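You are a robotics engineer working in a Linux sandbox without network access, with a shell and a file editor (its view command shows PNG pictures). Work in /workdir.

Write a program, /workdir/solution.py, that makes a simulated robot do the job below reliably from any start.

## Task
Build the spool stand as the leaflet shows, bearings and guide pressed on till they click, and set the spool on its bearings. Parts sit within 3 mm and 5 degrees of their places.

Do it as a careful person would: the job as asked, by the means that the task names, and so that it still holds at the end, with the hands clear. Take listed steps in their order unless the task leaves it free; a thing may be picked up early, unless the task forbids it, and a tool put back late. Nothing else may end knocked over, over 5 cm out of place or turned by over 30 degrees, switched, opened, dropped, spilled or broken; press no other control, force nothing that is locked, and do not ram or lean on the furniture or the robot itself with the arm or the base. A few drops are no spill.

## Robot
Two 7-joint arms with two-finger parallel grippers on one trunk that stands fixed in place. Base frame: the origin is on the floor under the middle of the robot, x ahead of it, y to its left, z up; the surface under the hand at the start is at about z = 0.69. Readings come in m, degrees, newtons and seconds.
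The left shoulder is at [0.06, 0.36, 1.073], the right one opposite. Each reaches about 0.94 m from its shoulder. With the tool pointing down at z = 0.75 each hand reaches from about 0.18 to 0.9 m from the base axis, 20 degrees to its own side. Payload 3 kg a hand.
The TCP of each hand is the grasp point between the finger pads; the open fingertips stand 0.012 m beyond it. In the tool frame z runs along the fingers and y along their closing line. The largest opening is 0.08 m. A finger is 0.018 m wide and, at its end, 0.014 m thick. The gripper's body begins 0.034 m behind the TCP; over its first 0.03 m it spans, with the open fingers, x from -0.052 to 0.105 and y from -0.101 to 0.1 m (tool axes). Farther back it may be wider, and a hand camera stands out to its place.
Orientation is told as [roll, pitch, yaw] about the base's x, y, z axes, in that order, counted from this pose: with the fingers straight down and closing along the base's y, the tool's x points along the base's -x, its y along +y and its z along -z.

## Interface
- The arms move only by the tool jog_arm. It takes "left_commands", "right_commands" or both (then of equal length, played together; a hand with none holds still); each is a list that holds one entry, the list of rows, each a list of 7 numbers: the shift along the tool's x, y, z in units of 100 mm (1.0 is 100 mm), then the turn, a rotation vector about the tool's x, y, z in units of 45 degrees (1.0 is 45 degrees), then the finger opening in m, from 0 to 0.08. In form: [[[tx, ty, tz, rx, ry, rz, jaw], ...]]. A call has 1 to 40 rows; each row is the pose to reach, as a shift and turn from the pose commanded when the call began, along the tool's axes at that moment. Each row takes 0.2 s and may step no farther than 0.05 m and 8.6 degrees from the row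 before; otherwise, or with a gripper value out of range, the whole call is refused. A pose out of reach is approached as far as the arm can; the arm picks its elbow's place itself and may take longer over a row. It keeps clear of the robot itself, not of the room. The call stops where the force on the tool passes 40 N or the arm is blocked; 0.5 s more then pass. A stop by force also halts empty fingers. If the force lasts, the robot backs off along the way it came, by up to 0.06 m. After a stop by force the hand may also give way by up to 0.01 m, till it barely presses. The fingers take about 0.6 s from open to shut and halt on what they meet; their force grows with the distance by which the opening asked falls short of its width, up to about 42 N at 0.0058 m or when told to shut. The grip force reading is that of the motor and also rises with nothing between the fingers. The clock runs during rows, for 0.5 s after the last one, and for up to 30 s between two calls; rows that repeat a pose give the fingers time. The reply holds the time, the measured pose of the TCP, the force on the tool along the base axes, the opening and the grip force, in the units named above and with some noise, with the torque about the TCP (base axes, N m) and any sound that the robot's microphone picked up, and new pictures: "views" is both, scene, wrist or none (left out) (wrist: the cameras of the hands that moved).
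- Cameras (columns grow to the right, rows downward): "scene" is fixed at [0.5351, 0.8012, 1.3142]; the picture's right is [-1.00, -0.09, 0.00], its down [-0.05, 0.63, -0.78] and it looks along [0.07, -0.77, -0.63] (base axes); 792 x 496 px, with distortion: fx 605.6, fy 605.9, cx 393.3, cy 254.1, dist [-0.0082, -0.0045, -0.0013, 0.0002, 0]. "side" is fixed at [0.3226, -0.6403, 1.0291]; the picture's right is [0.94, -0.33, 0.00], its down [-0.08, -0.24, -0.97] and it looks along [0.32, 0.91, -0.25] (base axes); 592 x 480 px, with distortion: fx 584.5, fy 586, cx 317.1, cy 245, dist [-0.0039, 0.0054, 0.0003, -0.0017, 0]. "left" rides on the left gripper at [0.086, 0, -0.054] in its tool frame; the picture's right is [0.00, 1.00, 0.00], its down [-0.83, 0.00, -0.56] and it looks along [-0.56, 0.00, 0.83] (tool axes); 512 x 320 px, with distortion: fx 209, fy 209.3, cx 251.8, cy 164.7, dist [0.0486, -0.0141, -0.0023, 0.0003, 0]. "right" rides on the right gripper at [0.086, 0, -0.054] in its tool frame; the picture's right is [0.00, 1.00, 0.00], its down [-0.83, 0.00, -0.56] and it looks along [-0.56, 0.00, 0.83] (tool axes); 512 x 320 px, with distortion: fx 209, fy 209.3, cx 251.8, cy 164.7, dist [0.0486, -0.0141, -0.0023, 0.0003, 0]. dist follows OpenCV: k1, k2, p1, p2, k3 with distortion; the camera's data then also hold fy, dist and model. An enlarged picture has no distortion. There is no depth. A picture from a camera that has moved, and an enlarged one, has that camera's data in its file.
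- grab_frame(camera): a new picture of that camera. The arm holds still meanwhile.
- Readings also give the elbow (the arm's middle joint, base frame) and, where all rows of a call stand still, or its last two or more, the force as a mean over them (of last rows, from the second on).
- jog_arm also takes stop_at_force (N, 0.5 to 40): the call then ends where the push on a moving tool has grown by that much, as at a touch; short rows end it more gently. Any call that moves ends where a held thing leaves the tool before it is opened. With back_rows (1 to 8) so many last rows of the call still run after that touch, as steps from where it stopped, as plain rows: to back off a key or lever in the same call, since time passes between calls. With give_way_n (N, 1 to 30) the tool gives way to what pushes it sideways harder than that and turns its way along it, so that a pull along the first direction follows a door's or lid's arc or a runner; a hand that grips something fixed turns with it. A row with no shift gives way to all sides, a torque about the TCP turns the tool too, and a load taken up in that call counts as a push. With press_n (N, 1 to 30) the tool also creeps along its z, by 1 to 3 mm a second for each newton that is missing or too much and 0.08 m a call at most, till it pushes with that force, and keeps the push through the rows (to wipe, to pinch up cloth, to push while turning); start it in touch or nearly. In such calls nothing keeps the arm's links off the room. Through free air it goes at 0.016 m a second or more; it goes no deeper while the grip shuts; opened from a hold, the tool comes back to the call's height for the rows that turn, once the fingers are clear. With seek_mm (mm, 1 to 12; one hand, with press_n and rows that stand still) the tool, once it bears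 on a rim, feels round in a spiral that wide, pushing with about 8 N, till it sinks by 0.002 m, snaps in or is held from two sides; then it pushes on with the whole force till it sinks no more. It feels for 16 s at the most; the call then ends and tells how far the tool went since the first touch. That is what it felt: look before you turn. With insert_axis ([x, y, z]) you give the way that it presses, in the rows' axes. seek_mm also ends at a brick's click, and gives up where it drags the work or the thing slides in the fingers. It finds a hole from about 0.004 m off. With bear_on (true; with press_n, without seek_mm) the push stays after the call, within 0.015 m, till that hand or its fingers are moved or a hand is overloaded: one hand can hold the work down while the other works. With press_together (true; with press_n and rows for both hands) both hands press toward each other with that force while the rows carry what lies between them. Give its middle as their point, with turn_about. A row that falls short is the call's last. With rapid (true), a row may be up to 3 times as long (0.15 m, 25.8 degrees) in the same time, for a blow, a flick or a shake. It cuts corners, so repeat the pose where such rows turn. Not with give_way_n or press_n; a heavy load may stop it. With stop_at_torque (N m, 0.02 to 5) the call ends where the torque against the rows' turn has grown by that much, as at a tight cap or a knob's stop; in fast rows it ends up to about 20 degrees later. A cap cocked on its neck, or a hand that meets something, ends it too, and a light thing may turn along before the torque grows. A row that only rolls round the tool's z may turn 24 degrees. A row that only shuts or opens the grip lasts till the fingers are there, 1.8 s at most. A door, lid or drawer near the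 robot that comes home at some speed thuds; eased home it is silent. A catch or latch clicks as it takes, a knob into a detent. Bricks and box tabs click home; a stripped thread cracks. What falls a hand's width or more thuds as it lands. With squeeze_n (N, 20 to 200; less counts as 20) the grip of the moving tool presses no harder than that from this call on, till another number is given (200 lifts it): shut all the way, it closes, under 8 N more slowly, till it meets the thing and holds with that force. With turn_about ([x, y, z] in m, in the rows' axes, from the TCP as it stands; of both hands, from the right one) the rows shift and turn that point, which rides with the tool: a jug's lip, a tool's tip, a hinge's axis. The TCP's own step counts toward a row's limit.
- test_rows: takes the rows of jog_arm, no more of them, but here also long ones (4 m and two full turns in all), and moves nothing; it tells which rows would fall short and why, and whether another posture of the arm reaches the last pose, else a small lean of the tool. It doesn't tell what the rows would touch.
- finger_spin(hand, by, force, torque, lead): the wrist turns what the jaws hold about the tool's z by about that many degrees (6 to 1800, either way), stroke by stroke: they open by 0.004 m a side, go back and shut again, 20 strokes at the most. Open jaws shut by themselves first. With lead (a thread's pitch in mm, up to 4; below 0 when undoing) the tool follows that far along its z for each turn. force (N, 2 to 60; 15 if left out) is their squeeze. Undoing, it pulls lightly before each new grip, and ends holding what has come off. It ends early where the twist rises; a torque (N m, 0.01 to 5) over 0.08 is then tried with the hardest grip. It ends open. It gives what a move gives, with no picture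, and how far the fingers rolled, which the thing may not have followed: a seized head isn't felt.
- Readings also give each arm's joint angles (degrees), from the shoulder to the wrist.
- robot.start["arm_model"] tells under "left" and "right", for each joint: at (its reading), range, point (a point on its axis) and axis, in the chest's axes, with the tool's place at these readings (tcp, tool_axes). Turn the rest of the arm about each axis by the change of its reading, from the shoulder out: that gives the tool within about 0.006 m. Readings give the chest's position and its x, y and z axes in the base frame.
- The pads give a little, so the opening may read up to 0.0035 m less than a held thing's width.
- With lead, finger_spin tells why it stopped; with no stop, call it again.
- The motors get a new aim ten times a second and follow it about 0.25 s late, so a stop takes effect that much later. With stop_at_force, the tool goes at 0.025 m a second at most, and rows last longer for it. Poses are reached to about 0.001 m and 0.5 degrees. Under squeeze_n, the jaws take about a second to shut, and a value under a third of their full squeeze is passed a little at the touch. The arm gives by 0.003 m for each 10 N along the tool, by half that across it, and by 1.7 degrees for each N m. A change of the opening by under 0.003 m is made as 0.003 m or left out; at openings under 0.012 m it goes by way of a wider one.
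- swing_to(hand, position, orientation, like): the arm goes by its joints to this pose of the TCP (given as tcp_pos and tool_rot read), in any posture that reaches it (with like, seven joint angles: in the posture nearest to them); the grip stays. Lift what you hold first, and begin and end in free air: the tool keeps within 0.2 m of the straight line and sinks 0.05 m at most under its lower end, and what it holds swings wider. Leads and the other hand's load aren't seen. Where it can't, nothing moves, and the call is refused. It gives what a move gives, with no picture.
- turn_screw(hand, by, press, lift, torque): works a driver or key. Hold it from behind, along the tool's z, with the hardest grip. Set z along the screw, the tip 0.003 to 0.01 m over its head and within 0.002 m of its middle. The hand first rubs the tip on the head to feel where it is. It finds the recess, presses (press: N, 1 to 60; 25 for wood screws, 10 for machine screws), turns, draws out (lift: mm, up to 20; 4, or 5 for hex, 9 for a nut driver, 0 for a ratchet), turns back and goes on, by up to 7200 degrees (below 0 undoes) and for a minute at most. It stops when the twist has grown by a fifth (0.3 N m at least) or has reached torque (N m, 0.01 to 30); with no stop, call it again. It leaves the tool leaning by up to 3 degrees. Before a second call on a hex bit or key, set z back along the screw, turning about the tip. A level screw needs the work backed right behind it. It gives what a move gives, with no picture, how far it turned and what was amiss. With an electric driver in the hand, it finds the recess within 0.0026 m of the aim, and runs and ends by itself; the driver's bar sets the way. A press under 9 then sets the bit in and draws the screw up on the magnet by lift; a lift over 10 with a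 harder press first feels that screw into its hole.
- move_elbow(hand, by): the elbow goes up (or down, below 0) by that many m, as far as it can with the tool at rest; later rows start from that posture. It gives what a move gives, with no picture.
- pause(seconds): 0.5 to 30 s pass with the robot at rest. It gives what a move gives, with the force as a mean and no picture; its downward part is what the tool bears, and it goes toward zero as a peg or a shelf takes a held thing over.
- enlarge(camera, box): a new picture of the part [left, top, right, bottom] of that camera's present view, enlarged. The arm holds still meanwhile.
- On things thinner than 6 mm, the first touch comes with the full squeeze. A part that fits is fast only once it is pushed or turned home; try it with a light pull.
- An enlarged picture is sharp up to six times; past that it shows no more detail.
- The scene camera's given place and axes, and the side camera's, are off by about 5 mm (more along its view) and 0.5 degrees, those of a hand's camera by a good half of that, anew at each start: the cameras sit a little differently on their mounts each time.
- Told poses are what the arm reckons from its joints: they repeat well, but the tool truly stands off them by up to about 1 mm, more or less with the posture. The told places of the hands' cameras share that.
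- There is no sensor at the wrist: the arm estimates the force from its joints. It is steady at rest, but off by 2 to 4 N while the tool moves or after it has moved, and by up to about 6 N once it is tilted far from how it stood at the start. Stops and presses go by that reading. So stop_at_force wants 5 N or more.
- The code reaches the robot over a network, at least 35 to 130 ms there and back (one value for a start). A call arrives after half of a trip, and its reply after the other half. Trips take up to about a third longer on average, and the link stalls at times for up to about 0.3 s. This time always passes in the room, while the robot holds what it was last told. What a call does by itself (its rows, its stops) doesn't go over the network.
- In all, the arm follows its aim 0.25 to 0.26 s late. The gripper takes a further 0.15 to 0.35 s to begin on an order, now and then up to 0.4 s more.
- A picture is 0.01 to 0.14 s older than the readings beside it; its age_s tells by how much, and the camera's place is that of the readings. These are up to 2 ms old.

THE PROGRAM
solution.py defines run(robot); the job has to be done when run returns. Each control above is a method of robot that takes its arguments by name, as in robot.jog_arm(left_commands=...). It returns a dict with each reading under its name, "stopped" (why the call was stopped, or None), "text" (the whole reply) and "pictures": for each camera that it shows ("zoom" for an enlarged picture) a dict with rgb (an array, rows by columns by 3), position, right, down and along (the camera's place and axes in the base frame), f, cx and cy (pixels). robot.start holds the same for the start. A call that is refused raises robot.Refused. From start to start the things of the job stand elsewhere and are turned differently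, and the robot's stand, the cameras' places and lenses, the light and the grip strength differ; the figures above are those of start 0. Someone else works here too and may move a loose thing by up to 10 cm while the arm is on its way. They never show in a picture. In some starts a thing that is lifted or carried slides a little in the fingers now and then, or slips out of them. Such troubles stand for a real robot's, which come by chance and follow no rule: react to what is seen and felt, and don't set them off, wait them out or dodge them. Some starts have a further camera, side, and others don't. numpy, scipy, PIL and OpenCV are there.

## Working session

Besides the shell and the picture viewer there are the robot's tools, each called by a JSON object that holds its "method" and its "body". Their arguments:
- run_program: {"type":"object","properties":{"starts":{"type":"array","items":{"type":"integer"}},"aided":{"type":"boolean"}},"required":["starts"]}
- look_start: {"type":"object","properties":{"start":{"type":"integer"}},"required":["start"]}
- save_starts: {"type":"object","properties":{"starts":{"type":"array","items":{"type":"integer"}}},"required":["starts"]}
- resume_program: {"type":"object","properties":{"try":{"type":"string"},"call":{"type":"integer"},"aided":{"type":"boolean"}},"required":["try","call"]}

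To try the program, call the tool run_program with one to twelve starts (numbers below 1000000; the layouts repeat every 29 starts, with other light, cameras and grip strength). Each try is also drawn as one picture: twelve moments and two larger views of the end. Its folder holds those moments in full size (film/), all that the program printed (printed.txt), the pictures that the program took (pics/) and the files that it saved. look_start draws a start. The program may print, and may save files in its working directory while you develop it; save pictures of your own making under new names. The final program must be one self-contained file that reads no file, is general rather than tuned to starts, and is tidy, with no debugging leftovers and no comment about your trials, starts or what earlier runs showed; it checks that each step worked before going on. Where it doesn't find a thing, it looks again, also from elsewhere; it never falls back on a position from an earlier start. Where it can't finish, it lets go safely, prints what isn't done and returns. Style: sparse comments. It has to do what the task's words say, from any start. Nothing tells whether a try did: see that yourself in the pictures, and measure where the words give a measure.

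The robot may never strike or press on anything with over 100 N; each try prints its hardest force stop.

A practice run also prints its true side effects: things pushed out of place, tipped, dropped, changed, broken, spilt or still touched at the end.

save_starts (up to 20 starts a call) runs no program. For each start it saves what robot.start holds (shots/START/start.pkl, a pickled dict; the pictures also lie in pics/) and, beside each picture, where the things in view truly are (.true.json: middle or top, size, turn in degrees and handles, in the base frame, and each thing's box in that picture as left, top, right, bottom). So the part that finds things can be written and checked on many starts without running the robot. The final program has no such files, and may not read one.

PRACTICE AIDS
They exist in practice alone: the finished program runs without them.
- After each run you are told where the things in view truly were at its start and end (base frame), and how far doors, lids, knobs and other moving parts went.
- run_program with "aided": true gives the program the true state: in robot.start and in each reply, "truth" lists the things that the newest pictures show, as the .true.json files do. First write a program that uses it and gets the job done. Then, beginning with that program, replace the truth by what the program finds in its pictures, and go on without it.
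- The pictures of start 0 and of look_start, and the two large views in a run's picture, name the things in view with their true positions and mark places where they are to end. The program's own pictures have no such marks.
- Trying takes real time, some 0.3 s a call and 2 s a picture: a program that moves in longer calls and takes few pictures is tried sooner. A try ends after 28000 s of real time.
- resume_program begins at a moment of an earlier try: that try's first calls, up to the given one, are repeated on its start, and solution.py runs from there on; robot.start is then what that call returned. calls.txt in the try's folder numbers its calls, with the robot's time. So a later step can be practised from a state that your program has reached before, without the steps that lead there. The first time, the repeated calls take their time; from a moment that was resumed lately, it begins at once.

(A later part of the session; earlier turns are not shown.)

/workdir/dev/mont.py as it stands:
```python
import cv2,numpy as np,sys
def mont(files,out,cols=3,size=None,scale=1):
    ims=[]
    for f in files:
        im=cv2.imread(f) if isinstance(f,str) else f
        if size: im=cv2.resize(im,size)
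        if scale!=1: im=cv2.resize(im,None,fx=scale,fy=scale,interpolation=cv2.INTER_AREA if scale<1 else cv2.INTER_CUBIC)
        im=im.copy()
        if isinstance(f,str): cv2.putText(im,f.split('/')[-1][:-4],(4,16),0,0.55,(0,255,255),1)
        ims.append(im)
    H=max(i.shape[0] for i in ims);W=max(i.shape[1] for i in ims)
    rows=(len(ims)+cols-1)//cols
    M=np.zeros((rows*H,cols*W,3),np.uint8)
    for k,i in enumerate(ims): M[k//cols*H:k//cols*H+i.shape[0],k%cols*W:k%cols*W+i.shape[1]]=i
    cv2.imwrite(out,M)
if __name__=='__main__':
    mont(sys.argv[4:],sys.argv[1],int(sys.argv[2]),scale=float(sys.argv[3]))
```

View /workdir/pics/a.png

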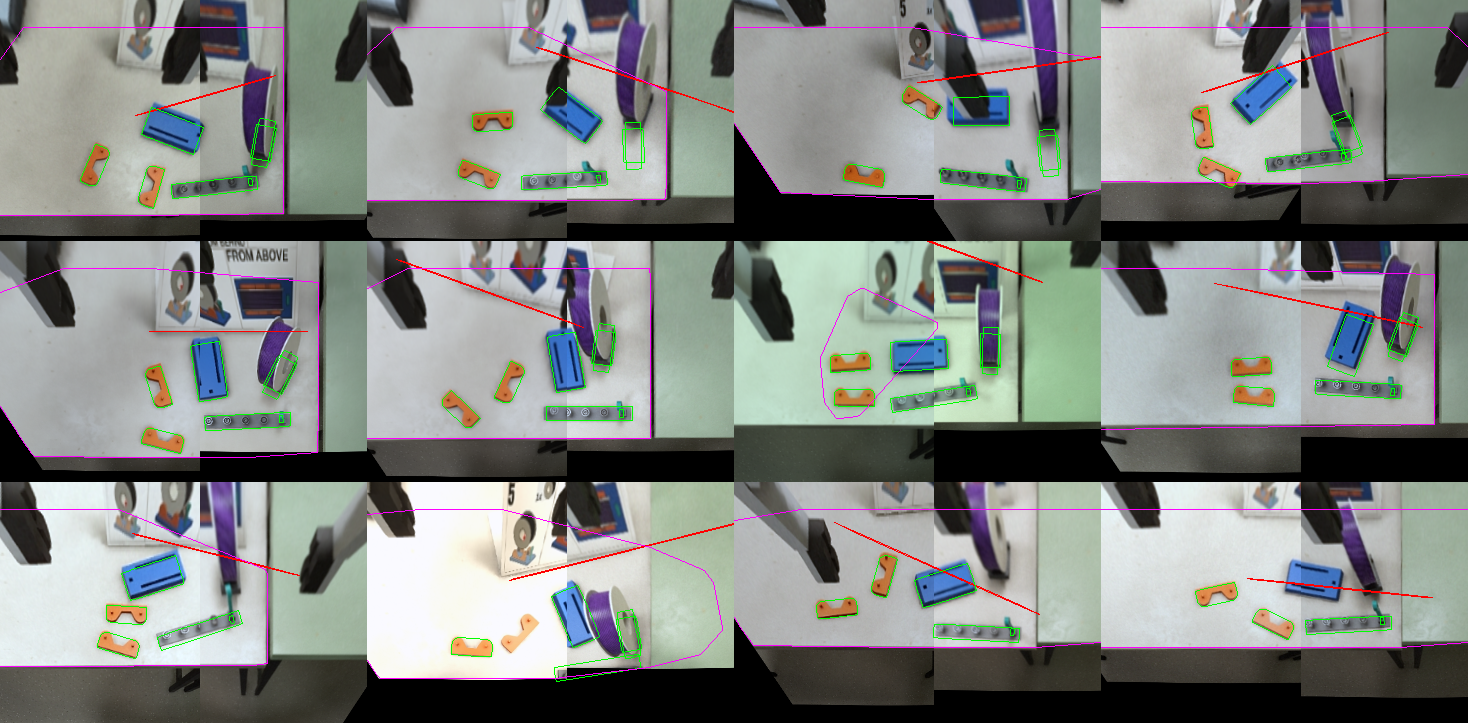

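```bash
cd /workdir; ls; ls src dev; wc -l src/*.py dev/*.py; cat src/a_geom.py src/b_vision.py
```

```text
dev
pics
runs
shots
solution.py
src
start0
tools_summary.py
dev:
ba.pkl
cal1.py
cal2.py
col.py
geo1.py
geo2.py
geo3.py
geo4.py
hooks.py
last.sh
lib.py
lib0.py
mk.sh
mont.py
mounts.pkl
t1.py
t_survey.py
x_bear.py
x_frame.py
x_ins.py
x_look.py
x_survey.py

src:
a_geom.py
b_vision.py
c_arm.py
d_room.py
e_survey.py
  103 src/a_geom.py
  248 src/b_vision.py
  159 src/c_arm.py
   78 src/d_room.py
  133 src/e_survey.py
   32 dev/cal1.py
   38 dev/cal2.py
   17 dev/col.py
   27 dev/geo1.py
   14 dev/geo2.py
   61 dev/geo3.py
   13 dev/geo4.py
   56 dev/hooks.py
   16 dev/lib.py
   40 dev/lib0.py
   17 dev/mont.py
   14 dev/t1.py
   42 dev/t_survey.py
   36 dev/x_bear.py
   62 dev/x_frame.py
   20 dev/x_ins.py
   17 dev/x_look.py
   20 dev/x_survey.py
 1263 total
import itertools

import cv2
import numpy as np
from scipy.ndimage import gaussian_filter1d
from scipy.spatial import ConvexHull, cKDTree
from scipy.spatial.transform import Rotation

MM = 0.001
X, Y, UP = np.eye(3)


class Trouble(Exception):
    """A step did not work; the caller may look again and retry."""


# ---------------------------------------------------------------- poses (4 x 4)

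def pose(rot=None, pos=(0, 0, 0)):
    out = np.eye(4)
    if rot is not None:
        out[:3, :3] = rot
    out[:3, 3] = pos
    return out


def shift(x, y, z):
    return pose(None, (x, y, z))


def turn(axis, degrees):
    axis = np.eye(3)["xyz".index(axis)] if isinstance(axis, str) else unit(axis)
    return pose(Rotation.from_rotvec(axis * np.radians(degrees)).as_matrix())


def facing(x, z, pos):
    return pose(np.stack([x, np.cross(z, x), z], 1), pos)


def twist(x):
    return pose(Rotation.from_rotvec(x[3:]).as_matrix(), x[:3])


def untwist(p):
    return np.r_[p[:3, 3], Rotation.from_matrix(p[:3, :3]).as_rotvec()]


def inv(p):
    return pose(p[:3, :3].T, -p[:3, :3].T @ p[:3, 3])


def put(p, points):
    return np.asarray(points) @ p[:3, :3].T + p[:3, 3]


def unit(v):
    v = np.asarray(v, float)
    return v / np.maximum(np.linalg.norm(v, axis=-1, keepdims=True), 1e-12)


def heading(degrees):
    return np.array([np.cos(np.radians(degrees)), np.sin(np.radians(degrees)), 0.0])


def bearing_of(v):
    return float(np.degrees(np.arctan2(v[1], v[0])))


def wrap(degrees):
    return (degrees + 180) % 360 - 180


def flat(x, y, z, yaw):
    return shift(x, y, z) @ turn("z", yaw)


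def raised(p, height):
    return shift(0, 0, height) @ p


def apart(a, b):
    d = untwist(inv(a) @ b)
    return float(np.linalg.norm(d[:3])), float(np.degrees(np.linalg.norm(d[3:])))


def between(a, b, t):
    rot = a[:3, :3] @ twist(untwist(inv(a) @ b) * t)[:3, :3]
    return pose(rot, a[:3, 3] * (1 - t) + b[:3, 3] * t)


DOWN = pose(np.diag([-1.0, 1.0, -1.0]))
FLIP = turn("z", 180)
CAMERA = pose(np.array([[0, -0.8273, -0.5617], [1, 0, 0], [0, -0.5617, 0.8273]]), (0.086, 0, -0.054))
CAMERA[:3, :3] = Rotation.from_matrix(CAMERA[:3, :3]).as_matrix()



def hold(point, yaw, lean=0):
    """Tool pose at a point: fingers down, camera toward yaw + 180, the hand leaning toward yaw."""
    return flat(*point, yaw) @ turn("y", lean) @ DOWN


OPEN, STRETCHED = 0.08, 40
# ---------------------------------------------------------------- pictures and edge fitting

def tint(rgb, name):
    """How strongly pixels show a part's colour: about 0 on the table, 1 on the part."""
    r, g, b = (rgb[..., k] + 6.0 for k in range(3))
    if name == "orange":
        return np.minimum((r - g) / (r + g) / 0.26, (r - b) / (r + b) / 0.40)
    if name == "blue":
        return np.minimum((b - r) / (b + r) / 0.30, (b - g) / (b + g) / 0.14)
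    if name == "teal":
        return np.minimum(np.minimum((g - r) / (g + r), (b - r) / (b + r)) / 0.28, 1.3 + (g - b) / (g + b) / 0.15)
    if name == "purple":
        return np.minimum((r - g) / (r + g) / 0.16, (b - g) / (b + g) / 0.24)
    raise ValueError(name)


class Picture:
    """An undistorted, white-balanced picture from a hand's camera."""

    def __init__(self, raw, hand, mount, white=(1, 1, 1)):
        self.rgb = (raw["rgb"] / np.asarray(white)).astype(np.float32)
        self.f, self.centre = raw["f"], np.array([raw["cx"], raw["cy"]])
        self.size = np.array(self.rgb.shape[1::-1])
        self.hand, self.mount, self.hidden = hand, mount, np.zeros(self.rgb.shape[:2], np.uint8)

    @property
    def camera(self):
        return self.hand @ self.mount

    def project(self, points):
        q = put(inv(self.camera), points)
        return q[..., :2] / np.maximum(q[..., 2:], 1e-3) * self.f + self.centre

    def ray(self, uv):
        d = (np.asarray(uv, float) - self.centre) / self.f
        return unit(np.concatenate([d, np.ones_like(d[..., :1])], -1)) @ self.camera[:3, :3].T

    def on_level(self, uv, z):
        eye, d = self.camera[:3, 3], self.ray(uv)
        return eye + d * (z - eye[2]) / d[..., 2:]

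    def sample(self, uv, image=None):
        image, spots = self.rgb if image is None else image, np.reshape(uv, (-1, 2)).astype(np.float32)
        table = np.concatenate([spots, np.zeros((1024 - len(spots) % 1024, 2), np.float32)]).reshape(-1, 1024, 2)
        values = cv2.remap(image, table, None, cv2.INTER_LINEAR, borderMode=cv2.BORDER_REPLICATE)
        return values.reshape(-1, *image.shape[2:])[:len(spots)].reshape(*np.shape(uv)[:-1], *image.shape[2:])

    def hide(self, points):
        cv2.fillConvexPoly(self.hidden, cv2.convexHull(self.project(points).clip(-9e3, 9e3).astype(np.int32)), 1)

    def hide_fingers(self, jaw):
        for side in (-1, 1):
            for zs, ys in (((-0.008, 0.013), (-0.001, 0.016)), ((-0.035, -0.006), (0.005, 0.03))):
                self.hide(put(self.hand, [(x, side * (jaw / 2 + y), z) for x in (-0.012, 0.012) for y in ys for z in zs]))

    def shows(self, uv, margin=0):
        return ((uv > margin) & (uv < self.size - 1 - margin)).all(-1) & (self.sample(uv, self.hidden) == 0)


class Shape:
    """Sample points on a part's edges, each with the normals of the two faces that meet there.

    An OUTLINE is a silhouette of the part's colour. On a face that looks at the camera, a STEP is
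    where it gets darker, and a HOLE where it does so within the part's colour."""
    OUTLINE, HOLE, STEP = range(3)

    def __init__(self, colour=None):
        self.colour, self.rows = colour, []

    def line(self, a, b, face, other, kind, step):
        a, b = np.asarray(a, float), np.asarray(b, float)
        n = max(1, int(round(np.linalg.norm(b - a) / step)))
        for t in (np.arange(n) + 0.5) / n:
            self.rows.append(np.r_[a + (b - a) * t, unit(b - a), face, other, kind])

    def loop(self, corners, z, face, kind, step, at=np.eye(4), outward=1):
        rot = at[:3, :3]
        for a, b in zip(corners, np.roll(corners, -1, 0)):
            d = unit(np.subtract(b, a)) * outward
            self.line(put(at, [*a, z]), put(at, [*b, z]), rot @ [0, 0, face], rot @ [d[1], -d[0], 0], kind, step)

    def prism(self, corners, z0, z1, step, at=np.eye(4)):
        self.loop(corners, z1, 1, self.OUTLINE, step, at)
        self.loop(corners, z0, -1, self.OUTLINE, step, at)
        sides = [at[:3, :3] @ [d[1], -d[0], 0] for d in unit(np.roll(corners, -1, 0) - corners)]
        for corner, face, other in zip(corners, sides, np.roll(sides, 1, 0)):
            self.line(put(at, [*corner, z0]), put(at, [*corner, z1]), face, other, self.OUTLINE, step / 2)

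    def ring(self, radius, z, face, kind, n, at=np.eye(4), outward=1):
        for a in np.arange(n) * 360 / n:
            out, rot = heading(a), at[:3, :3]
            self.rows.append(np.r_[put(at, out * radius + UP * z), rot @ heading(a + 90), rot @ UP * face,
                                   rot @ out * outward, kind])

    def points(self, at):
        return put(at, np.array(self.rows)[:, :3])

    def seen_from(self, eye):
        rows = np.array(self.rows)
        point, along, face, other, kind = rows[:, :3], rows[:, 3:6], rows[:, 6:9], rows[:, 9:12], rows[:, 12]
        view = unit(eye - point)
        a, b = (view * face).sum(1), (view * other).sum(1)
        show = np.where(kind == self.OUTLINE, a * b < 0, a > 0.1)
        out = np.where((kind == self.OUTLINE)[:, None], face + other, other)
        return point[show], along[show], out[show], kind[show]


def find_edges(picture, shape, at, reach):
    """Image edges within reach (m) of the shape's own: model points, pixels, normals, and how many were due."""
    point, along, out, kind = shape.seen_from(put(inv(at), picture.camera[:3, 3]))
    uv = picture.project(put(at, point))
    keep = picture.shows(uv, 5)
    point, along, out, kind, uv = (a[keep] for a in (point, along, out, kind, uv))
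    if not len(point):
        return point, uv, uv, 0
    tangent = unit(picture.project(put(at, point + along * 1e-4)) - uv)
    normal = tangent[:, ::-1] * [-1, 1]
    normal *= np.where(((picture.project(put(at, point + out * 1e-4)) - uv) * normal).sum(1) < 0, -1, 1)[:, None]
    span = np.maximum(reach * picture.f / np.linalg.norm(put(at, point) - picture.camera[:3, 3], axis=1), 1.5)
    s = np.arange(-np.ceil(span.max()) - 4, np.ceil(span.max()) + 4.1, 0.5)
    line = uv[:, None] + s[None, :, None] * normal[:, None]
    profile = sum(picture.sample(line + k * tangent[:, None]) for k in (-2, -1, 0, 1, 2)) / 5
    slope = gaussian_filter1d(profile, 1.8, axis=1, order=1) * 2
    smooth = gaussian_filter1d(profile, 1.5, axis=1)
    inner, outer = np.roll(smooth, 5, 1), np.roll(smooth, -5, 1)
    strength = np.linalg.norm(slope, axis=-1)
    good = strength > 0.03 * np.linalg.norm(smooth, axis=-1) + 1.0
    if shape.colour:
        mine, theirs = tint(inner, shape.colour), tint(outer, shape.colour)
        coloured = (mine > 0.5) & np.where((kind == Shape.HOLE)[:, None], theirs > 0.1, theirs < mine - 0.35)
        good &= coloured | (kind == Shape.STEP)[:, None]
    good &= (outer.sum(-1) < 0.85 * inner.sum(-1)) | (kind == Shape.OUTLINE)[:, None]
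    good &= (strength >= np.roll(strength, 1, 1)) & (strength >= np.roll(strength, -1, 1)) & (abs(s) <= span[:, None])
    score = good * strength * np.exp(-0.5 * (s / span[:, None]) ** 2)
    i, rows = score.argmax(1).clip(1, len(s) - 2), np.arange(len(point))
    lo, mid, hi = strength[rows, i - 1], strength[rows, i], strength[rows, i + 1]
    offset = s[i] + 0.25 * (lo - hi) / np.minimum(lo - 2 * mid + hi, -1e-6)
    ok = score[rows, i] > 0
    return point[ok], (uv + offset[:, None] * normal)[ok], normal[ok], len(point)


def contrast(picture, shape, at, offsets, gap=0.7 * MM):
    """For each offset of the shape (in its own axes): how well its bright-to-dark steps meet the picture's."""
    rows = np.array(shape.rows)
    rows = rows[rows[:, 12] == Shape.STEP]
    light = np.log(picture.rgb.mean(-1) + 6)
    inner, outer = (picture.sample(picture.project(put(at, offsets[:, None] + rows[:, :3] + way * rows[:, 9:12])), light)
                    for way in (-gap, gap))
    return (inner - outer).clip(-0.7, 0.7).mean(1) / 0.7


def grid(*spans, step):
    return np.array(list(itertools.product(*(np.arange(-round(s / step), round(s / step) + 1) * step for s in spans))))


def misfit(picture, at, edges):
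    point, pixel, normal, _ = edges
    return ((picture.project(put(at, point)) - pixel) * normal).sum(1)


def refine(residuals, x, soft):
    """Robust Gauss-Newton steps on x, which is scaled so that its prior is 0 give or take 1."""
    for _ in range(4):
        r = residuals(x)
        jac = np.stack([(residuals(x + step) - r) / 0.01 for step in np.eye(len(x)) * 0.01], 1)
        weight = min(1, 60 / len(r)) / (soft ** 2 + r ** 2)
        x = x - np.linalg.solve(jac.T * weight @ jac + np.eye(len(x)), jac.T * weight @ r + x)
    return x


def fit(picture, shape, guess, slack, reach):
    """The part's pose from its edges, and the share of them that agree.

    slack: how far each of the guess's own six freedoms may be off (m, degrees; 0 holds it)."""
    slack, x = np.r_[slack[:3], np.radians(slack[3:])], np.zeros(6)
    scale = picture.f / np.linalg.norm(shape.points(guess).mean(0) - picture.camera[:3, 3])
    for step in (reach, reach, reach / 2, reach / 4, 0.5 * MM, 0.4 * MM):
        edges = find_edges(picture, shape, guess @ twist(x * slack), step)
        if len(edges[0]) < 8:
            return guess, 0.0
        x = refine(lambda y: misfit(picture, guess @ twist(y * slack), edges), x, max(0.5, 0.25 * step * scale))
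    at = guess @ twist(x * slack)
    return at, float((abs(misfit(picture, at, edges)) < max(1, 0.2 * MM * scale)).sum() / edges[3])


def box(x0, x1, y0, y1):
    return np.array([(x0, y0), (x1, y0), (x1, y1), (x0, y1)])


# ---------------------------------------------------------------- the parts
# Base: origin in the middle of its top, x toward the guide's socket.
# Frame: origin in the middle of its foot, half-way through the plate; y to the lobes, z along the pins.
# Bearing: origin in the middle of its upper face. Guide: origin at its foot, x through the eye.
# Spool: origin in its middle, z along its axis.

BASE_HEIGHT, BASE_OUTLINE = 0.016, box(-0.084, 0.084, -0.043, 0.043)
SLOT_X, SLOT_Y, SLOT_DEPTH, SOCKET_X = -0.012, 0.0285, 0.010, 0.070
PLATE, PIN_X, PIN_Y, PIN_TOP, BEARING_TOP = 0.008, 0.042, 0.028, 0.0135, 0.0125
EYE = 0.067
LOBE = [(0.042 + 0.018 * np.cos(a), 0.032 + 0.018 * np.sin(a)) for a in np.radians(np.arange(0, 151, 15))]
FRAME_OUTLINE = np.array([(-0.06, 0), (0.06, 0), *LOBE, (0.014, 0.02), (-0.014, 0.02), *[(-x, y) for x, y in LOBE[::-1]]])
BASE_HOLES = [box(SLOT_X - 0.0603, SLOT_X + 0.0603, y - 0.0042, y + 0.0042) for y in (SLOT_Y, -SLOT_Y)]
BASE_HOLES.append(box(SOCKET_X - 0.0052, SOCKET_X + 0.0052, -0.0052, 0.0052))


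def base_shape():
    shape = Shape("blue")
    shape.prism(BASE_OUTLINE, -0.014, 0, 0.004)
    for hole in BASE_HOLES:
        shape.loop(hole, 0, 1, Shape.HOLE, 0.004, outward=-1)
    return shape


def frame_shape():
    shape = Shape("orange")
    shape.prism(FRAME_OUTLINE, -PLATE / 2, PLATE / 2, 0.003)
    return shape


def bearing_shape():
    shape = Shape()
    shape.ring(0.00586, -0.0003, 1, Shape.STEP, 24)
    shape.ring(0.00931, -0.0003, 1, Shape.STEP, 36, outward=-1)
    return shape


def circle(radius, n):
    return np.array([heading(a)[:2] * radius for a in np.arange(n) * 360 / n])


def guide_shape():
    shape = Shape("teal")
    shape.prism(box(-0.005, 0.005, -0.005, 0.005), 0, 0.055, 0.003)
    shape.prism(circle(0.011, 24), -0.005, 0.005, 0.003, facing(Y, X, (0, 0, EYE)))
    return shape


def spool_shape():
    shape = Shape("purple")
    for a in range(0, 360, 5):
        out = heading(a)
        shape.line(out * 0.064 - UP * 0.018, out * 0.064 + UP * 0.018, heading(a - 2.5), heading(a + 2.5), Shape.OUTLINE, 0.003)
        for side in (-1, 1):
            shape.rows.append(np.r_[out * 0.07 + UP * side * 0.02, heading(a + 90), out, -UP * side, Shape.STEP])
    return shape


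BASE, FRAME, BEARING, GUIDE, SPOOL = base_shape(), frame_shape(), bearing_shape(), guide_shape(), spool_shape()
```

```bash
cd /workdir; cat src/c_arm.py src/d_room.py
```

```text
# ---------------------------------------------------------------- one arm

def finger_shape(jaw):
    shape, face = Shape(), (1, 0, -1)
    for side in (-1, 1):
        def y(beyond):
            return side * (jaw / 2 + beyond)
        shape.line((0.00918, y(0.0035), 0.00938), (0.00918, y(0.0085), 0.00938), face, (0, 0, -1), Shape.STEP, MM)
        shape.line((0.00918, y(0.00934), 0.008), (0.00918, y(0.00934), -0.005), face, (0, -side, 0), Shape.STEP, 1.3 * MM)
        shape.line((-0.00918, y(0.0035), -0.00533), (-0.00918, y(0.0075), -0.00533), face, (1, 0, 0), Shape.STEP, MM)
    return shape


class Arm:
    def __init__(self, robot, name, readings):
        self.robot, self.name, self.readings = robot, name, readings
        model = robot.start["arm_model"][name]
        self.zero, self.range = np.array(model["at"]), np.array(model["range"])
        self.axes, self.points = unit(model["axis"]), np.array(model["point"])
        self.home = pose(Rotation.from_matrix(np.transpose(model["tool_axes"])).as_matrix(), model["tcp"])
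        self.chest = pose(np.transpose(robot.start["chest axes"]), robot.start["chest position"])
        self.shoulder = put(self.chest, self.points[0])
        self.aim, self.jaw = self.pose, min(self.width, OPEN)
        self.mount, self.white = CAMERA, np.ones(3)

    def read(self, key):
        return np.array(self.readings[f"{self.name}_{key}"], float)

    @property
    def pose(self):
        rot = Rotation.from_euler("xyz", self.read("tool_rot"), degrees=True).as_matrix()
        return pose(rot, self.read("tcp_pos")) @ DOWN

    @property
    def width(self):
        return float(self.read("gripper_width"))

    def forward(self, q):
        """Tool poses, joint axes and joint points for rows of joint angles."""
        chain, axes, points = np.tile(self.chest, (len(q), 1, 1)), [], []
        for angle, axis, point in zip(np.radians(q - self.zero).T, self.axes, self.points):
            axes.append(chain[:, :3, :3] @ axis)
            points.append(chain[:, :3, :3] @ point + chain[:, :3, 3])
            step = np.tile(np.eye(4), (len(q), 1, 1))
            step[:, :3, :3] = Rotation.from_rotvec(np.outer(angle, axis)).as_matrix()
            step[:, :3, 3] = point - step[:, :3, :3] @ point
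            chain = chain @ step
        return chain @ self.home, np.stack(axes, 1), np.stack(points, 1)

    def solve(self, poses):
        """Elbow-up joint angles for tool poses, their joint points, and the room left to any limit (degrees)."""
        poses = np.array(poses).reshape(-1, 4, 4)
        q, used = np.tile([0.0, 20, 0, 100, 0, 60, 0], (len(poses), 1)), [0, 1, 3, 4, 5]
        way = poses[:, :3, 3] - 0.2 * poses[:, :3, 2] - self.shoulder
        q[:, 0] = np.degrees(np.arctan2(way[:, 1], way[:, 0])) * np.sign(self.axes[0, 2])
        for _ in range(22):
            tool, axes, points = self.forward(q)
            tip, z = tool[:, None, :3, 3], tool[:, None, :3, 2]
            error = np.concatenate([poses[:, :3, 3] - tip[:, 0], 0.3 * (poses[:, :3, 2] - z[:, 0])], 1)
            jac = np.concatenate([np.cross(axes, tip - points), 0.3 * np.cross(axes, z)], 2)[:, used]
            step = np.degrees(np.linalg.solve(jac @ jac.transpose(0, 2, 1) + 4e-4 * np.eye(5), jac @ error[..., None])[..., 0])
            q[:, used] += step / np.maximum(abs(step).max(1, keepdims=True) / 20, 1)
            q[:, 3] = q[:, 3].clip(STRETCHED - 8, None)
        x, wanted, middle = tool[:, :3, 0], poses[:, :3, 0], self.range[6].mean()
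        roll = np.degrees(np.arctan2((np.cross(x, wanted) * axes[:, 6]).sum(1), (x * wanted).sum(1)))
        q[:, 6] = middle + wrap(roll - middle)
        room = np.minimum(np.minimum(q - self.range[:, 0], self.range[:, 1] - q).min(1), q[:, 3] - STRETCHED)
        return q, points, np.where(np.linalg.norm(error, axis=1) < 0.002, room, -90)

    def call(self, tool, **arguments):
        reply = getattr(self.robot, tool)(**arguments)
        self.readings.update(reply)
        return reply

    def follow(self, path, touching=False, **options):
        """Plays poses as rows. Returns the last reply; after a stop, the aim is where the hand stands."""
        while path:
            back = inv(self.aim)
            steps = [untwist(back @ p) for p in path[:40]]
            steps = list(itertools.takewhile(lambda s: np.linalg.norm(s[3:]) < 2.8, steps))
            rows = [[*map(float, s[:3] * 10), *map(float, np.degrees(s[3:]) / 45), float(self.jaw)] for s in steps]
            reply = self.call("jog_arm", **{self.name + "_commands": [rows]}, **options)
            self.aim, path = path[len(rows) - 1], path[len(rows):]
            far, turned = apart(self.aim, self.pose)
            if reply["stopped"] or (not path and not touching and (far > 0.0018 or turned > 1.2)):
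                self.aim = self.pose
                break
        return reply

    def move(self, *targets, step=0.035, rest=1, **options):
        path = [self.aim]
        for target in targets:
            far, turned = apart(path[-1], target)
            count = int(max(far / step, turned / 7)) + 1
            path += [between(path[-1], target, (k + 1) / count) for k in range(count)]
        return self.follow(path[1:] + path[-1:] * rest, **options)

    def route(self, target, height):
        """Poses that rise, cross at this height while the joints turn evenly, and come down on the target."""
        ends = [raised(p, max(0, height - p[2, 3])) for p in (self.aim, target)]
        q0, q1 = self.read("joint angles"), self.solve(target)[0][0]
        share = np.linspace(0, 1, int(max(abs(q1 - q0).max() / 15, apart(*ends)[0] / 0.04)) + 2)[1:-1]
        turns = self.forward(q0 + np.outer(share, q1 - q0))[0] if len(share) else []
        return [ends[0], *(pose(p[:3, :3], between(*ends, t)[:3, 3]) for p, t in zip(turns, share)), ends[1], target]

    def grip(self, jaw, **options):
        self.jaw = jaw
        self.follow([self.aim] * 3, **options)
        return self.width

    def photo(self, points=None, margin=0.008):
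        """An enlarged picture that shows these points, or the whole view."""
        view = Picture(self.robot.start["pictures"][self.name], self.pose, self.mount)
        low, high = np.zeros(2), view.size
        if points is not None:
            points = np.reshape(points, (-1, 3))
            uv = view.project(points)
            pad = margin * view.f / np.linalg.norm(points - view.camera[:3, 3], axis=1).min()
            low, high = (uv.min(0) - pad).clip(0, view.size), (uv.max(0) + pad).clip(0, view.size)
            half = view.size * np.clip(((high - low) / view.size).max(), 1 / 6, 1) / 2
            middle = ((low + high) / 2).clip(half, view.size - half)
            low, high = middle - half, middle + half
        reply = self.robot.enlarge(camera=self.name, box=[int(round(v)) for v in (*low, *high)])
        raw = reply["pictures"]["zoom"]
        rot = Rotation.from_matrix(np.stack([raw["right"], raw["down"], raw["along"]], 1)).as_matrix()
        hand = pose(rot @ CAMERA[:3, :3].T, self.pose[:3, 3])
        picture = Picture(raw, hand, self.mount, self.white)
        picture.hide_fingers(self.width)
        return picture

    def calibrate(self):
        """Finds how the camera sits on the hand from pictures of the fingers."""
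        shots = []
        for jaw in (0.03, OPEN):
            shape = finger_shape(self.grip(jaw))
            picture = self.photo(shape.points(self.pose), 0.012)
            picture.hidden[:] = 0
            shots.append((picture, shape))

        def remount(x):
            for picture, _ in shots:
                picture.mount = shift(*x[:3] * 3 * MM) @ CAMERA @ twist(np.r_[0, 0, 0, np.radians(x[3:] * 0.3)])

        def residuals(x):
            remount(x)
            return np.concatenate([misfit(p, p.hand, e) for (p, _), e in zip(shots, found)])

        offsets = grid(0.012, 0.012, 0.012, step=MM)
        score = sum(contrast(p, shape, p.hand, offsets, MM) for p, shape in shots)
        x = np.r_[-offsets[score.argmax()] / (3 * MM), 0, 0, 0]
        for reach in (0.002, 0.0015, 0.001, 0.0005):
            remount(x)
            found = [find_edges(p, shape, p.hand, reach) for p, shape in shots]
            x = refine(residuals, x, 1.0)
        if (abs(residuals(x)) < 1).sum() < 0.5 * sum(e[3] for e in found):
            raise Trouble(f"the {self.name} camera does not show the fingers clearly")
        self.mount = shots[0][0].mount


# ---------------------------------------------------------------- what the hands have to keep off

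def block(x0, x1, y0, y1, z0, z1, step=0.007):
    spans = ((x0, x1), (y0, y1), (z0, z1))
    points = np.array(list(itertools.product(*(np.linspace(a, b, int((b - a) / step) + 2) for a, b in spans))))
    return points[np.isclose(points[:, :, None], spans).any((1, 2))]


def drum(radius, z0, z1, step=0.007):
    points = block(-radius, radius, -radius, radius, z0, z1, step)
    points[:, :2] *= np.minimum(1, radius / (np.linalg.norm(points[:, :2], axis=1, keepdims=True) + 1e-9))
    return points


PLATE_CLOUD = np.concatenate([FRAME.points(np.eye(4))[::2], block(-0.05, 0.05, 0.006, 0.014, -0.004, 0.004, 0.01)])
CLOUDS = {
    "base": block(-0.084, 0.084, -0.043, 0.043, -BASE_HEIGHT, 0, 0.009),
    "frame": np.concatenate([PLATE_CLOUD] + [drum(0.011, 0.005, 0.015) + (x, PIN_Y, 0) for x in (-PIN_X, PIN_X)]),
    "bearing": drum(0.011, -0.007, 0),
    "board": block(-0.128, 0.128, -0.02, 0.02, -0.004, 0, 0.009),
    "guide": np.concatenate([block(-0.005, 0.005, -0.005, 0.005, 0, 0.056), block(-0.005, 0.005, -0.011, 0.011, 0.056, 0.078)]),
    "spool": drum(0.07, -0.023, 0.023, 0.01),
    "cradle": block(-0.05, 0.05, -0.03, 0.03, 0, 0.018, 0.009),
    "leaflet": block(0, 0, -0.21, 0.21, 0, 0.3, 0.016),
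}


class Thing:
    def __init__(self, kind, at):
        self.kind, self.at = kind, at

    @property
    def place(self):
        return self.at[:3, 3]

    @property
    def cloud(self):
        return put(self.at, CLOUDS[self.kind])


def hand_boxes(jaw):
    """Boxes (low corner, high corner) round the fingers, the gripper's body and its camera."""
    boxes = [((-0.022, -0.104, -0.05), (0.022, 0.104, -0.034)), ((-0.032, -0.104, -0.105), (0.032, 0.104, -0.05)),
             ((-0.052, -0.018, -0.08), (0, 0.018, -0.036)), ((0, -0.024, -0.092), (0.107, 0.024, -0.036))]
    for inner, outer, z0, z1 in ((0, 0.015, -0.008, 0.012), (0.002, 0.022, -0.021, -0.008), (0.006, 0.029, -0.034, -0.021)):
        boxes += [((-0.01, jaw / 2 + inner, z0), (0.01, jaw / 2 + outer, z1)),
                  ((-0.01, -jaw / 2 - outer, z0), (0.01, -jaw / 2 - inner, z1))]
    return np.array(boxes)


class Room:
    def __init__(self, table):
        self.table, self.things = table, []

    def all(self, kind):
        return [thing for thing in self.things if thing.kind == kind]

    def tree(self, skip=()):
        return cKDTree(np.concatenate([t.cloud for t in self.things if t not in skip] + [[(9.0, 9.0, 9.0)]]))

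    def clearance(self, arm, poses, jaw, skip=(), limit=0.03):
        """For each tool pose, the gap between the arm and the things (up to limit); below 0 where it cannot go."""
        poses, tree, boxes = np.array(poses).reshape(-1, 4, 4), self.tree(skip), hand_boxes(jaw)
        _, joints, room = arm.solve(poses)
        middle, half = boxes.mean(1), (boxes[:, 1] - boxes[:, 0]) / 2
        gaps = np.full(len(poses), -1.0)
        for k in np.flatnonzero(room > 0):
            at, (elbow, wrist, flange) = poses[k], joints[k, [3, 4, 6]]
            balls = np.array([put(at, (0, 0, -0.125)), put(at, (0, 0, -0.2)), wrist, 0.8 * wrist + 0.2 * elbow])
            gap = (tree.query(balls, distance_upper_bound=0.2)[0] - (0.05, 0.065, 0.085, 0.07)).min()
            near = put(inv(at), tree.data[tree.query_ball_point(put(at, (0, 0, -0.045)), 0.13 + limit)])
            if len(near):
                gap = min(gap, np.linalg.norm((abs(near[:, None] - middle) - half).clip(0), axis=2).min())
            height = put(at, middle)[:, 2] - half @ abs(at[2, :3]) - self.table
            gaps[k] = min(gap, height[:4].min(), limit) if height[4:].min() > -0.002 else 0
        return gaps
```

```bash
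cd /workdir; cat src/e_survey.py; cat dev/hooks.py dev/lib.py dev/mk.sh dev/last.sh
```

```text
# ---------------------------------------------------------------- the overview

AREA = grid(0.32, 0.62, 0, step=0.004) + (0.7, 0.08, 0)


def footprint(outline, gap):
    """Points inside a flat outline, and points round it at this gap."""
    points = grid(0.16, 0.16, 0, step=0.003)
    contour = (np.array(outline) / MM).astype(np.float32)
    depth = np.array([cv2.pointPolygonTest(contour, tuple(p[:2] / MM), True) for p in points]) * MM
    return tuple(p[np.linspace(0, len(p) - 1, 60).astype(int)]
                 for p in (points[(depth > 0.002) & (depth < 0.014)], points[abs(depth + gap) < 0.0015]))


class Survey:
    """Finds the things roughly in one overview from each hand. What is found is hidden from later searches."""

    def __init__(self, pictures, table):
        self.pictures, self.table, self.area = pictures, table, AREA + UP * table
        self.light = []
        for picture in pictures:
            uv = picture.project(self.area)
            self.light.append(picture.rgb.mean(-1) / np.percentile(picture.sample(uv)[picture.shows(uv)].mean(-1), 70))

    def colour(self, name):
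        return [((tint(p.rgb, name) - 0.3) / 0.35).clip(0, 1) for p in self.pictures]

    def look(self, fields, points):
        total, count = 0.0, 0
        for picture, field in zip(self.pictures, fields):
            uv = picture.project(points)
            shown = picture.shows(uv)
            total, count = total + shown * picture.sample(uv, field), count + shown
        return total / np.maximum(count, 1)

    def hide(self, thing):
        for picture in self.pictures:
            picture.hide(thing.cloud)
        return thing

    def search(self, fields, height, inside, outside, yaws, spacing=1):
        """The score and pose at which the fields cover most of the inside points and least of the outside ones."""
        seeds = self.area + UP * height
        seeds = seeds[self.look(fields, seeds) > 0.4][::spacing]
        best = (0.0, None)
        for yaw in yaws if len(seeds) else ():
            covered, spilt = (self.look(fields, seeds[:, None] + put(turn("z", yaw), p)).mean(1) for p in (inside, outside))
            k = (covered - spilt).argmax()
            if covered[k] - spilt[k] > best[0]:
                best = (covered[k] - spilt[k], flat(*seeds[k], yaw))
        return best

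    def sharpen(self, shape, guess):
        return max((fit(p, shape, guess, (0.005, 0.005, 0.001, 0, 0, 4), 0.008) for p in self.pictures), key=lambda f: f[1])

    def leaflet(self):
        """The plane on which both views agree about the print. Two sheets stand for the places its ends may have."""
        prints = []
        for light in self.light:
            detail = cv2.GaussianBlur(light, None, 1.5) - cv2.GaussianBlur(light, None, 5)
            prints.append(detail.clip(-0.08, 0.08))
        sheet = grid(0, 0.36, 0.072, step=0.008) + (0, 0, 0.11)

        def agreement(at):
            uvs = [p.project(put(at, sheet)) for p in self.pictures]
            return np.prod([p.sample(uv, d) * p.shows(uv) for p, d, uv in zip(self.pictures, prints, uvs)], 0)

        planes = [flat(x, 0.05, self.table, yaw) @ turn("y", 27) for x in np.arange(0.72, 1.1, 0.005) for yaw in range(-24, 25, 2)]
        at = max(planes, key=lambda p: agreement(p).sum())
        match = agreement(at)
        if match.mean() < 1e-4:
            return []
        width = np.unique(sheet[:, 1])
        along = gaussian_filter1d(match.reshape(len(width), -1).mean(1), 2)
        printed = width[along > 0.25 * along.max()]
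        return [self.hide(Thing("leaflet", at @ shift(0, y, 0))) for y in (printed[0] + 0.2, printed[-1] - 0.2)]

    def spool(self):
        def arc(radius, offsets, angles):
            return np.array([(radius * np.sin(a), y, radius * np.cos(a) - 0.064) for y in offsets for a in np.radians(angles)])

        inside = arc(0.064, (-0.012, 0, 0.012), range(-50, 51, 10))
        outside = np.concatenate([arc(0.07, (-0.027, 0.027), range(-60, 61, 10)), arc(0.085, (-0.012, 0, 0.012), (-120, 70))])
        score, at = self.search(self.colour("purple"), 0.14, inside, outside, range(-90, 90, 4))
        if score < 0.4:
            return []
        at = at @ facing(X, Y, (0, 0, -0.064))
        at = max((fit(p, SPOOL, at, (0.01, 0.001, 0.004, 0, 4, 0), 0.008) for p in self.pictures), key=lambda f: f[1])[0]
        return [self.hide(Thing("spool", at)), Thing("cradle", flat(*at[:2, 3], self.table, bearing_of(at[:3, 0])))]

    def base(self):
        score, at = self.search(self.colour("blue"), 0.009, *footprint(BASE_OUTLINE, 0.012), range(0, 180, 5), 3)
        if score < 0.35:
            return []
        at = raised(at, BASE_HEIGHT - 0.009)
        return [Thing("base", max((self.sharpen(BASE, at @ half) for half in (np.eye(4), FLIP)), key=lambda f: f[1])[0])]

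    def frames(self, count):
        found, marks = [], footprint(FRAME_OUTLINE - (0, 0.01), 0.009)
        for _ in range(count):
            score, at = self.search(self.colour("orange"), PLATE / 2, *marks, range(0, 360, 6))
            if score > 0.4:
                found.append(self.hide(Thing("frame", self.sharpen(FRAME, at @ shift(0, -0.01, 0))[0])))
        return found

    def board(self):
        grey = [((0.8 - light) / 0.15).clip(0, 1) * (np.ptp(p.rgb, axis=-1) < 0.4 * p.rgb.max(-1))
                for p, light in zip(self.pictures, self.light)]
        grey = [g - cv2.morphologyEx(g, cv2.MORPH_OPEN, np.ones((35, 35))) for g in grey]
        score, at = self.search(grey, 0.004, *footprint(box(-0.128, 0.128, -0.02, 0.02), 0.008), range(-180, 0, 3), 3)
        return [Thing("board", at)] if score > 0.3 else []

    def guide(self, yaw):
        teal = self.colour("teal")
        post = np.array([(0, 0, z) for z in np.arange(-0.045, 0.008, 0.003)])
        score, at = self.search(teal, EYE, post, np.array([(0, 0, 0.03), (0, 0, -0.08)]), [yaw])
        return [Thing("guide", at @ shift(0, 0, 0.004 - EYE))] if score > 0.4 else []

    def top(self):
        """The outline of the table top in front of the leaflet."""
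        bare = [(light > 0.6) * (np.ptp(p.rgb, axis=-1) < 0.13 * p.rgb.max(-1)).astype(np.float32)
                for p, light in zip(self.pictures, self.light)]
        patch = (self.look(bare, self.area) > 0.4).reshape(len(np.unique(AREA[:, 0])), -1).astype(np.uint8)
        _, labels, stats, _ = cv2.connectedComponentsWithStats(cv2.morphologyEx(patch, cv2.MORPH_OPEN, np.ones((3, 3))))
        return ConvexHull(self.area[labels.ravel() == 1 + stats[1:, cv2.CC_STAT_AREA].argmax(), :2])


def white_point(picture, table):
    uv = picture.project(grid(0.1, 0.15, 0, step=0.005) + (0.7, 0.2, table))
    colour = np.median(picture.sample(uv)[picture.shows(uv)], 0)
    return colour / colour.mean()


# ---- development hooks
import pickle, time as _time
np.set_printoptions(precision=2, suppress=True, linewidth=200)
_log = open('log.txt', 'w'); _n = [0]; _calls=[0]
def log(*a):
    print(f'[{_calls[0]}]', *a, file=_log); _log.flush()
def P(p):
    return f'{np.round(p[:3,3]*1000,2)} rpy{np.round(Rotation.from_matrix(p[:3,:3]).as_euler("xyz",degrees=True),2)}'
_fit = fit
def fit(picture, shape, guess, slack, reach, *a, **k):
    pictures = [picture]
    at, share = _fit(picture, shape, guess, slack, reach, *a, **k)
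    _n[0] += 1
    for j, p in enumerate(pictures):
        im = p.rgb[:, :, ::-1].clip(0, 255).astype(np.uint8).copy()
        pt = shape.seen_from(put(inv(at), p.camera[:3, 3]))[0]
        for u in p.project(put(at, pt)):
            if abs(u).max() < 5000: cv2.circle(im, tuple(np.round(u).astype(int)), 1, (0, 255, 0), -1)
        cv2.putText(im, f'{share:.2f}', (440, 15), 0, 0.5, (0, 255, 255))
        cv2.imwrite(f'fit{_n[0]:03d}_{j}.jpg', im)
    d = untwist(inv(guess) @ at)
    log(f'fit{_n[0]}', shape.colour, f'share {share:.2f}', P(at), 'moved', d[:3] * 1000, np.degrees(d[3:]))
    pickle.dump(([dict(vars(p), rgb=p.rgb.clip(0,255).astype(np.uint8)) for p in pictures], guess, slack, reach, at), open(f'fit{_n[0]:03d}.pkl', 'wb'))
    return at, share
class Spy:
    def __init__(s, robot): s.robot, s.start, s.Refused = robot, robot.start, robot.Refused; s.truth = list(robot.start.get('truth', []))
    def __getattr__(s, name):
        def call(**k):
            r = getattr(s.robot, name)(**k); _calls[0] += 1
            if r.get('truth'): s.truth = r['truth']
            if name not in ('enlarge', 'grab_frame', 'test_rows'):
                h = k.get('hand') or ('left' if 'left_commands' in k else 'right')
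                extra = [l for l in r['text'].split('\n') if not l.startswith(('time', 'left_', 'right_', 'chest','stops so far')) and 'joints allow' not in l]
                log('   ', name[:3], h[0], f"t={r['time']}", np.array(r[h + '_tcp_pos']) * 1000, np.array(r[h + '_tool_rot']), 'F', np.array(r[h + '_ft_force']), 'w', r[h + '_gripper_width'],
                    {a: b for a, b in k.items() if 'commands' not in a} or '', ' | '.join(extra).replace('the force on the tool changed by as much as was asked; the commanded pose now lies on the row\'s line, as far along as the tool got','touch')[:300])
            return r
        return call
def truth(robot, name):
    return [t for t in robot.start['truth'] if name in t['name']]
def tframe(t):
    return flat(*t['centre'][:2], 0.694, t['yaw']) @ shift(0, -0.025, 0)
def tool(point, yaw, lean=0):
    return flat(*point, yaw) @ turn('y', lean) @ DOWN
def snap(arm, name, points=None, margin=0.01):
    p = arm.photo(points, margin); cv2.imwrite(name + '.png', p.rgb[:, :, ::-1].clip(0, 255).astype(np.uint8)); return p
def settle(arm, target, tol=0.15 * MM):
    for _ in range(5):
        e = target[:3, 3] - arm.pose[:3, 3]
        if np.linalg.norm(e) < tol: break
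        arm.move(shift(*e) @ arm.aim)
def resumed(robot, n):
    robot = Spy(robot); s = pickle.load(open(f'/workdir/shots/{n}/start.pkl', 'rb'))
    robot.start = {**s, **{k: v for k, v in robot.start.items() if k != 'pictures'}}
    return robot
import sys,pickle,glob,os
sys.path.insert(0,'/workdir/dev')
exec(''.join(open(f).read() for f in sorted(glob.glob('/workdir/src/[a-y]_*.py'))))
from mont import mont
np.set_printoptions(precision=2,suppress=True,linewidth=170)
def loadfit(path):
    ps,guess,slack,reach,at=pickle.load(open(path,'rb')); out=[]
    for d in ps:
        p=Picture.__new__(Picture); p.__dict__.update(d); p.rgb=d['rgb'].astype(np.float32); out.append(p)
    return out,guess,slack,reach,at
def P(p): return f'{np.round(p[:3,3]*1000,2)} rpy{np.round(Rotation.from_matrix(p[:3,:3]).as_euler("xyz",degrees=True),2)}'
def overlay(p,pts,col=(0,255,0),im=None):
    im=p.rgb[:,:,::-1].clip(0,255).astype(np.uint8).copy() if im is None else im
    for u in p.project(pts):
        if abs(u).max()<5000: cv2.circle(im,tuple(np.round(u).astype(int)),1,col,-1)
    return im
#!/bin/bash
# usage: dev/mk.sh [extra files]  -> solution.py
cd /workdir; cat src/[a-y]_*.py "$@" > solution.py; python3 -c "import ast;ast.parse(open('/workdir/solution.py').read())"
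#!/bin/bash
cd /workdir; d=$(ls -dt runs/* | head -1); echo $d; sed 's/  */ /g' $d/log.txt | cut -c1-${1:-230}
```

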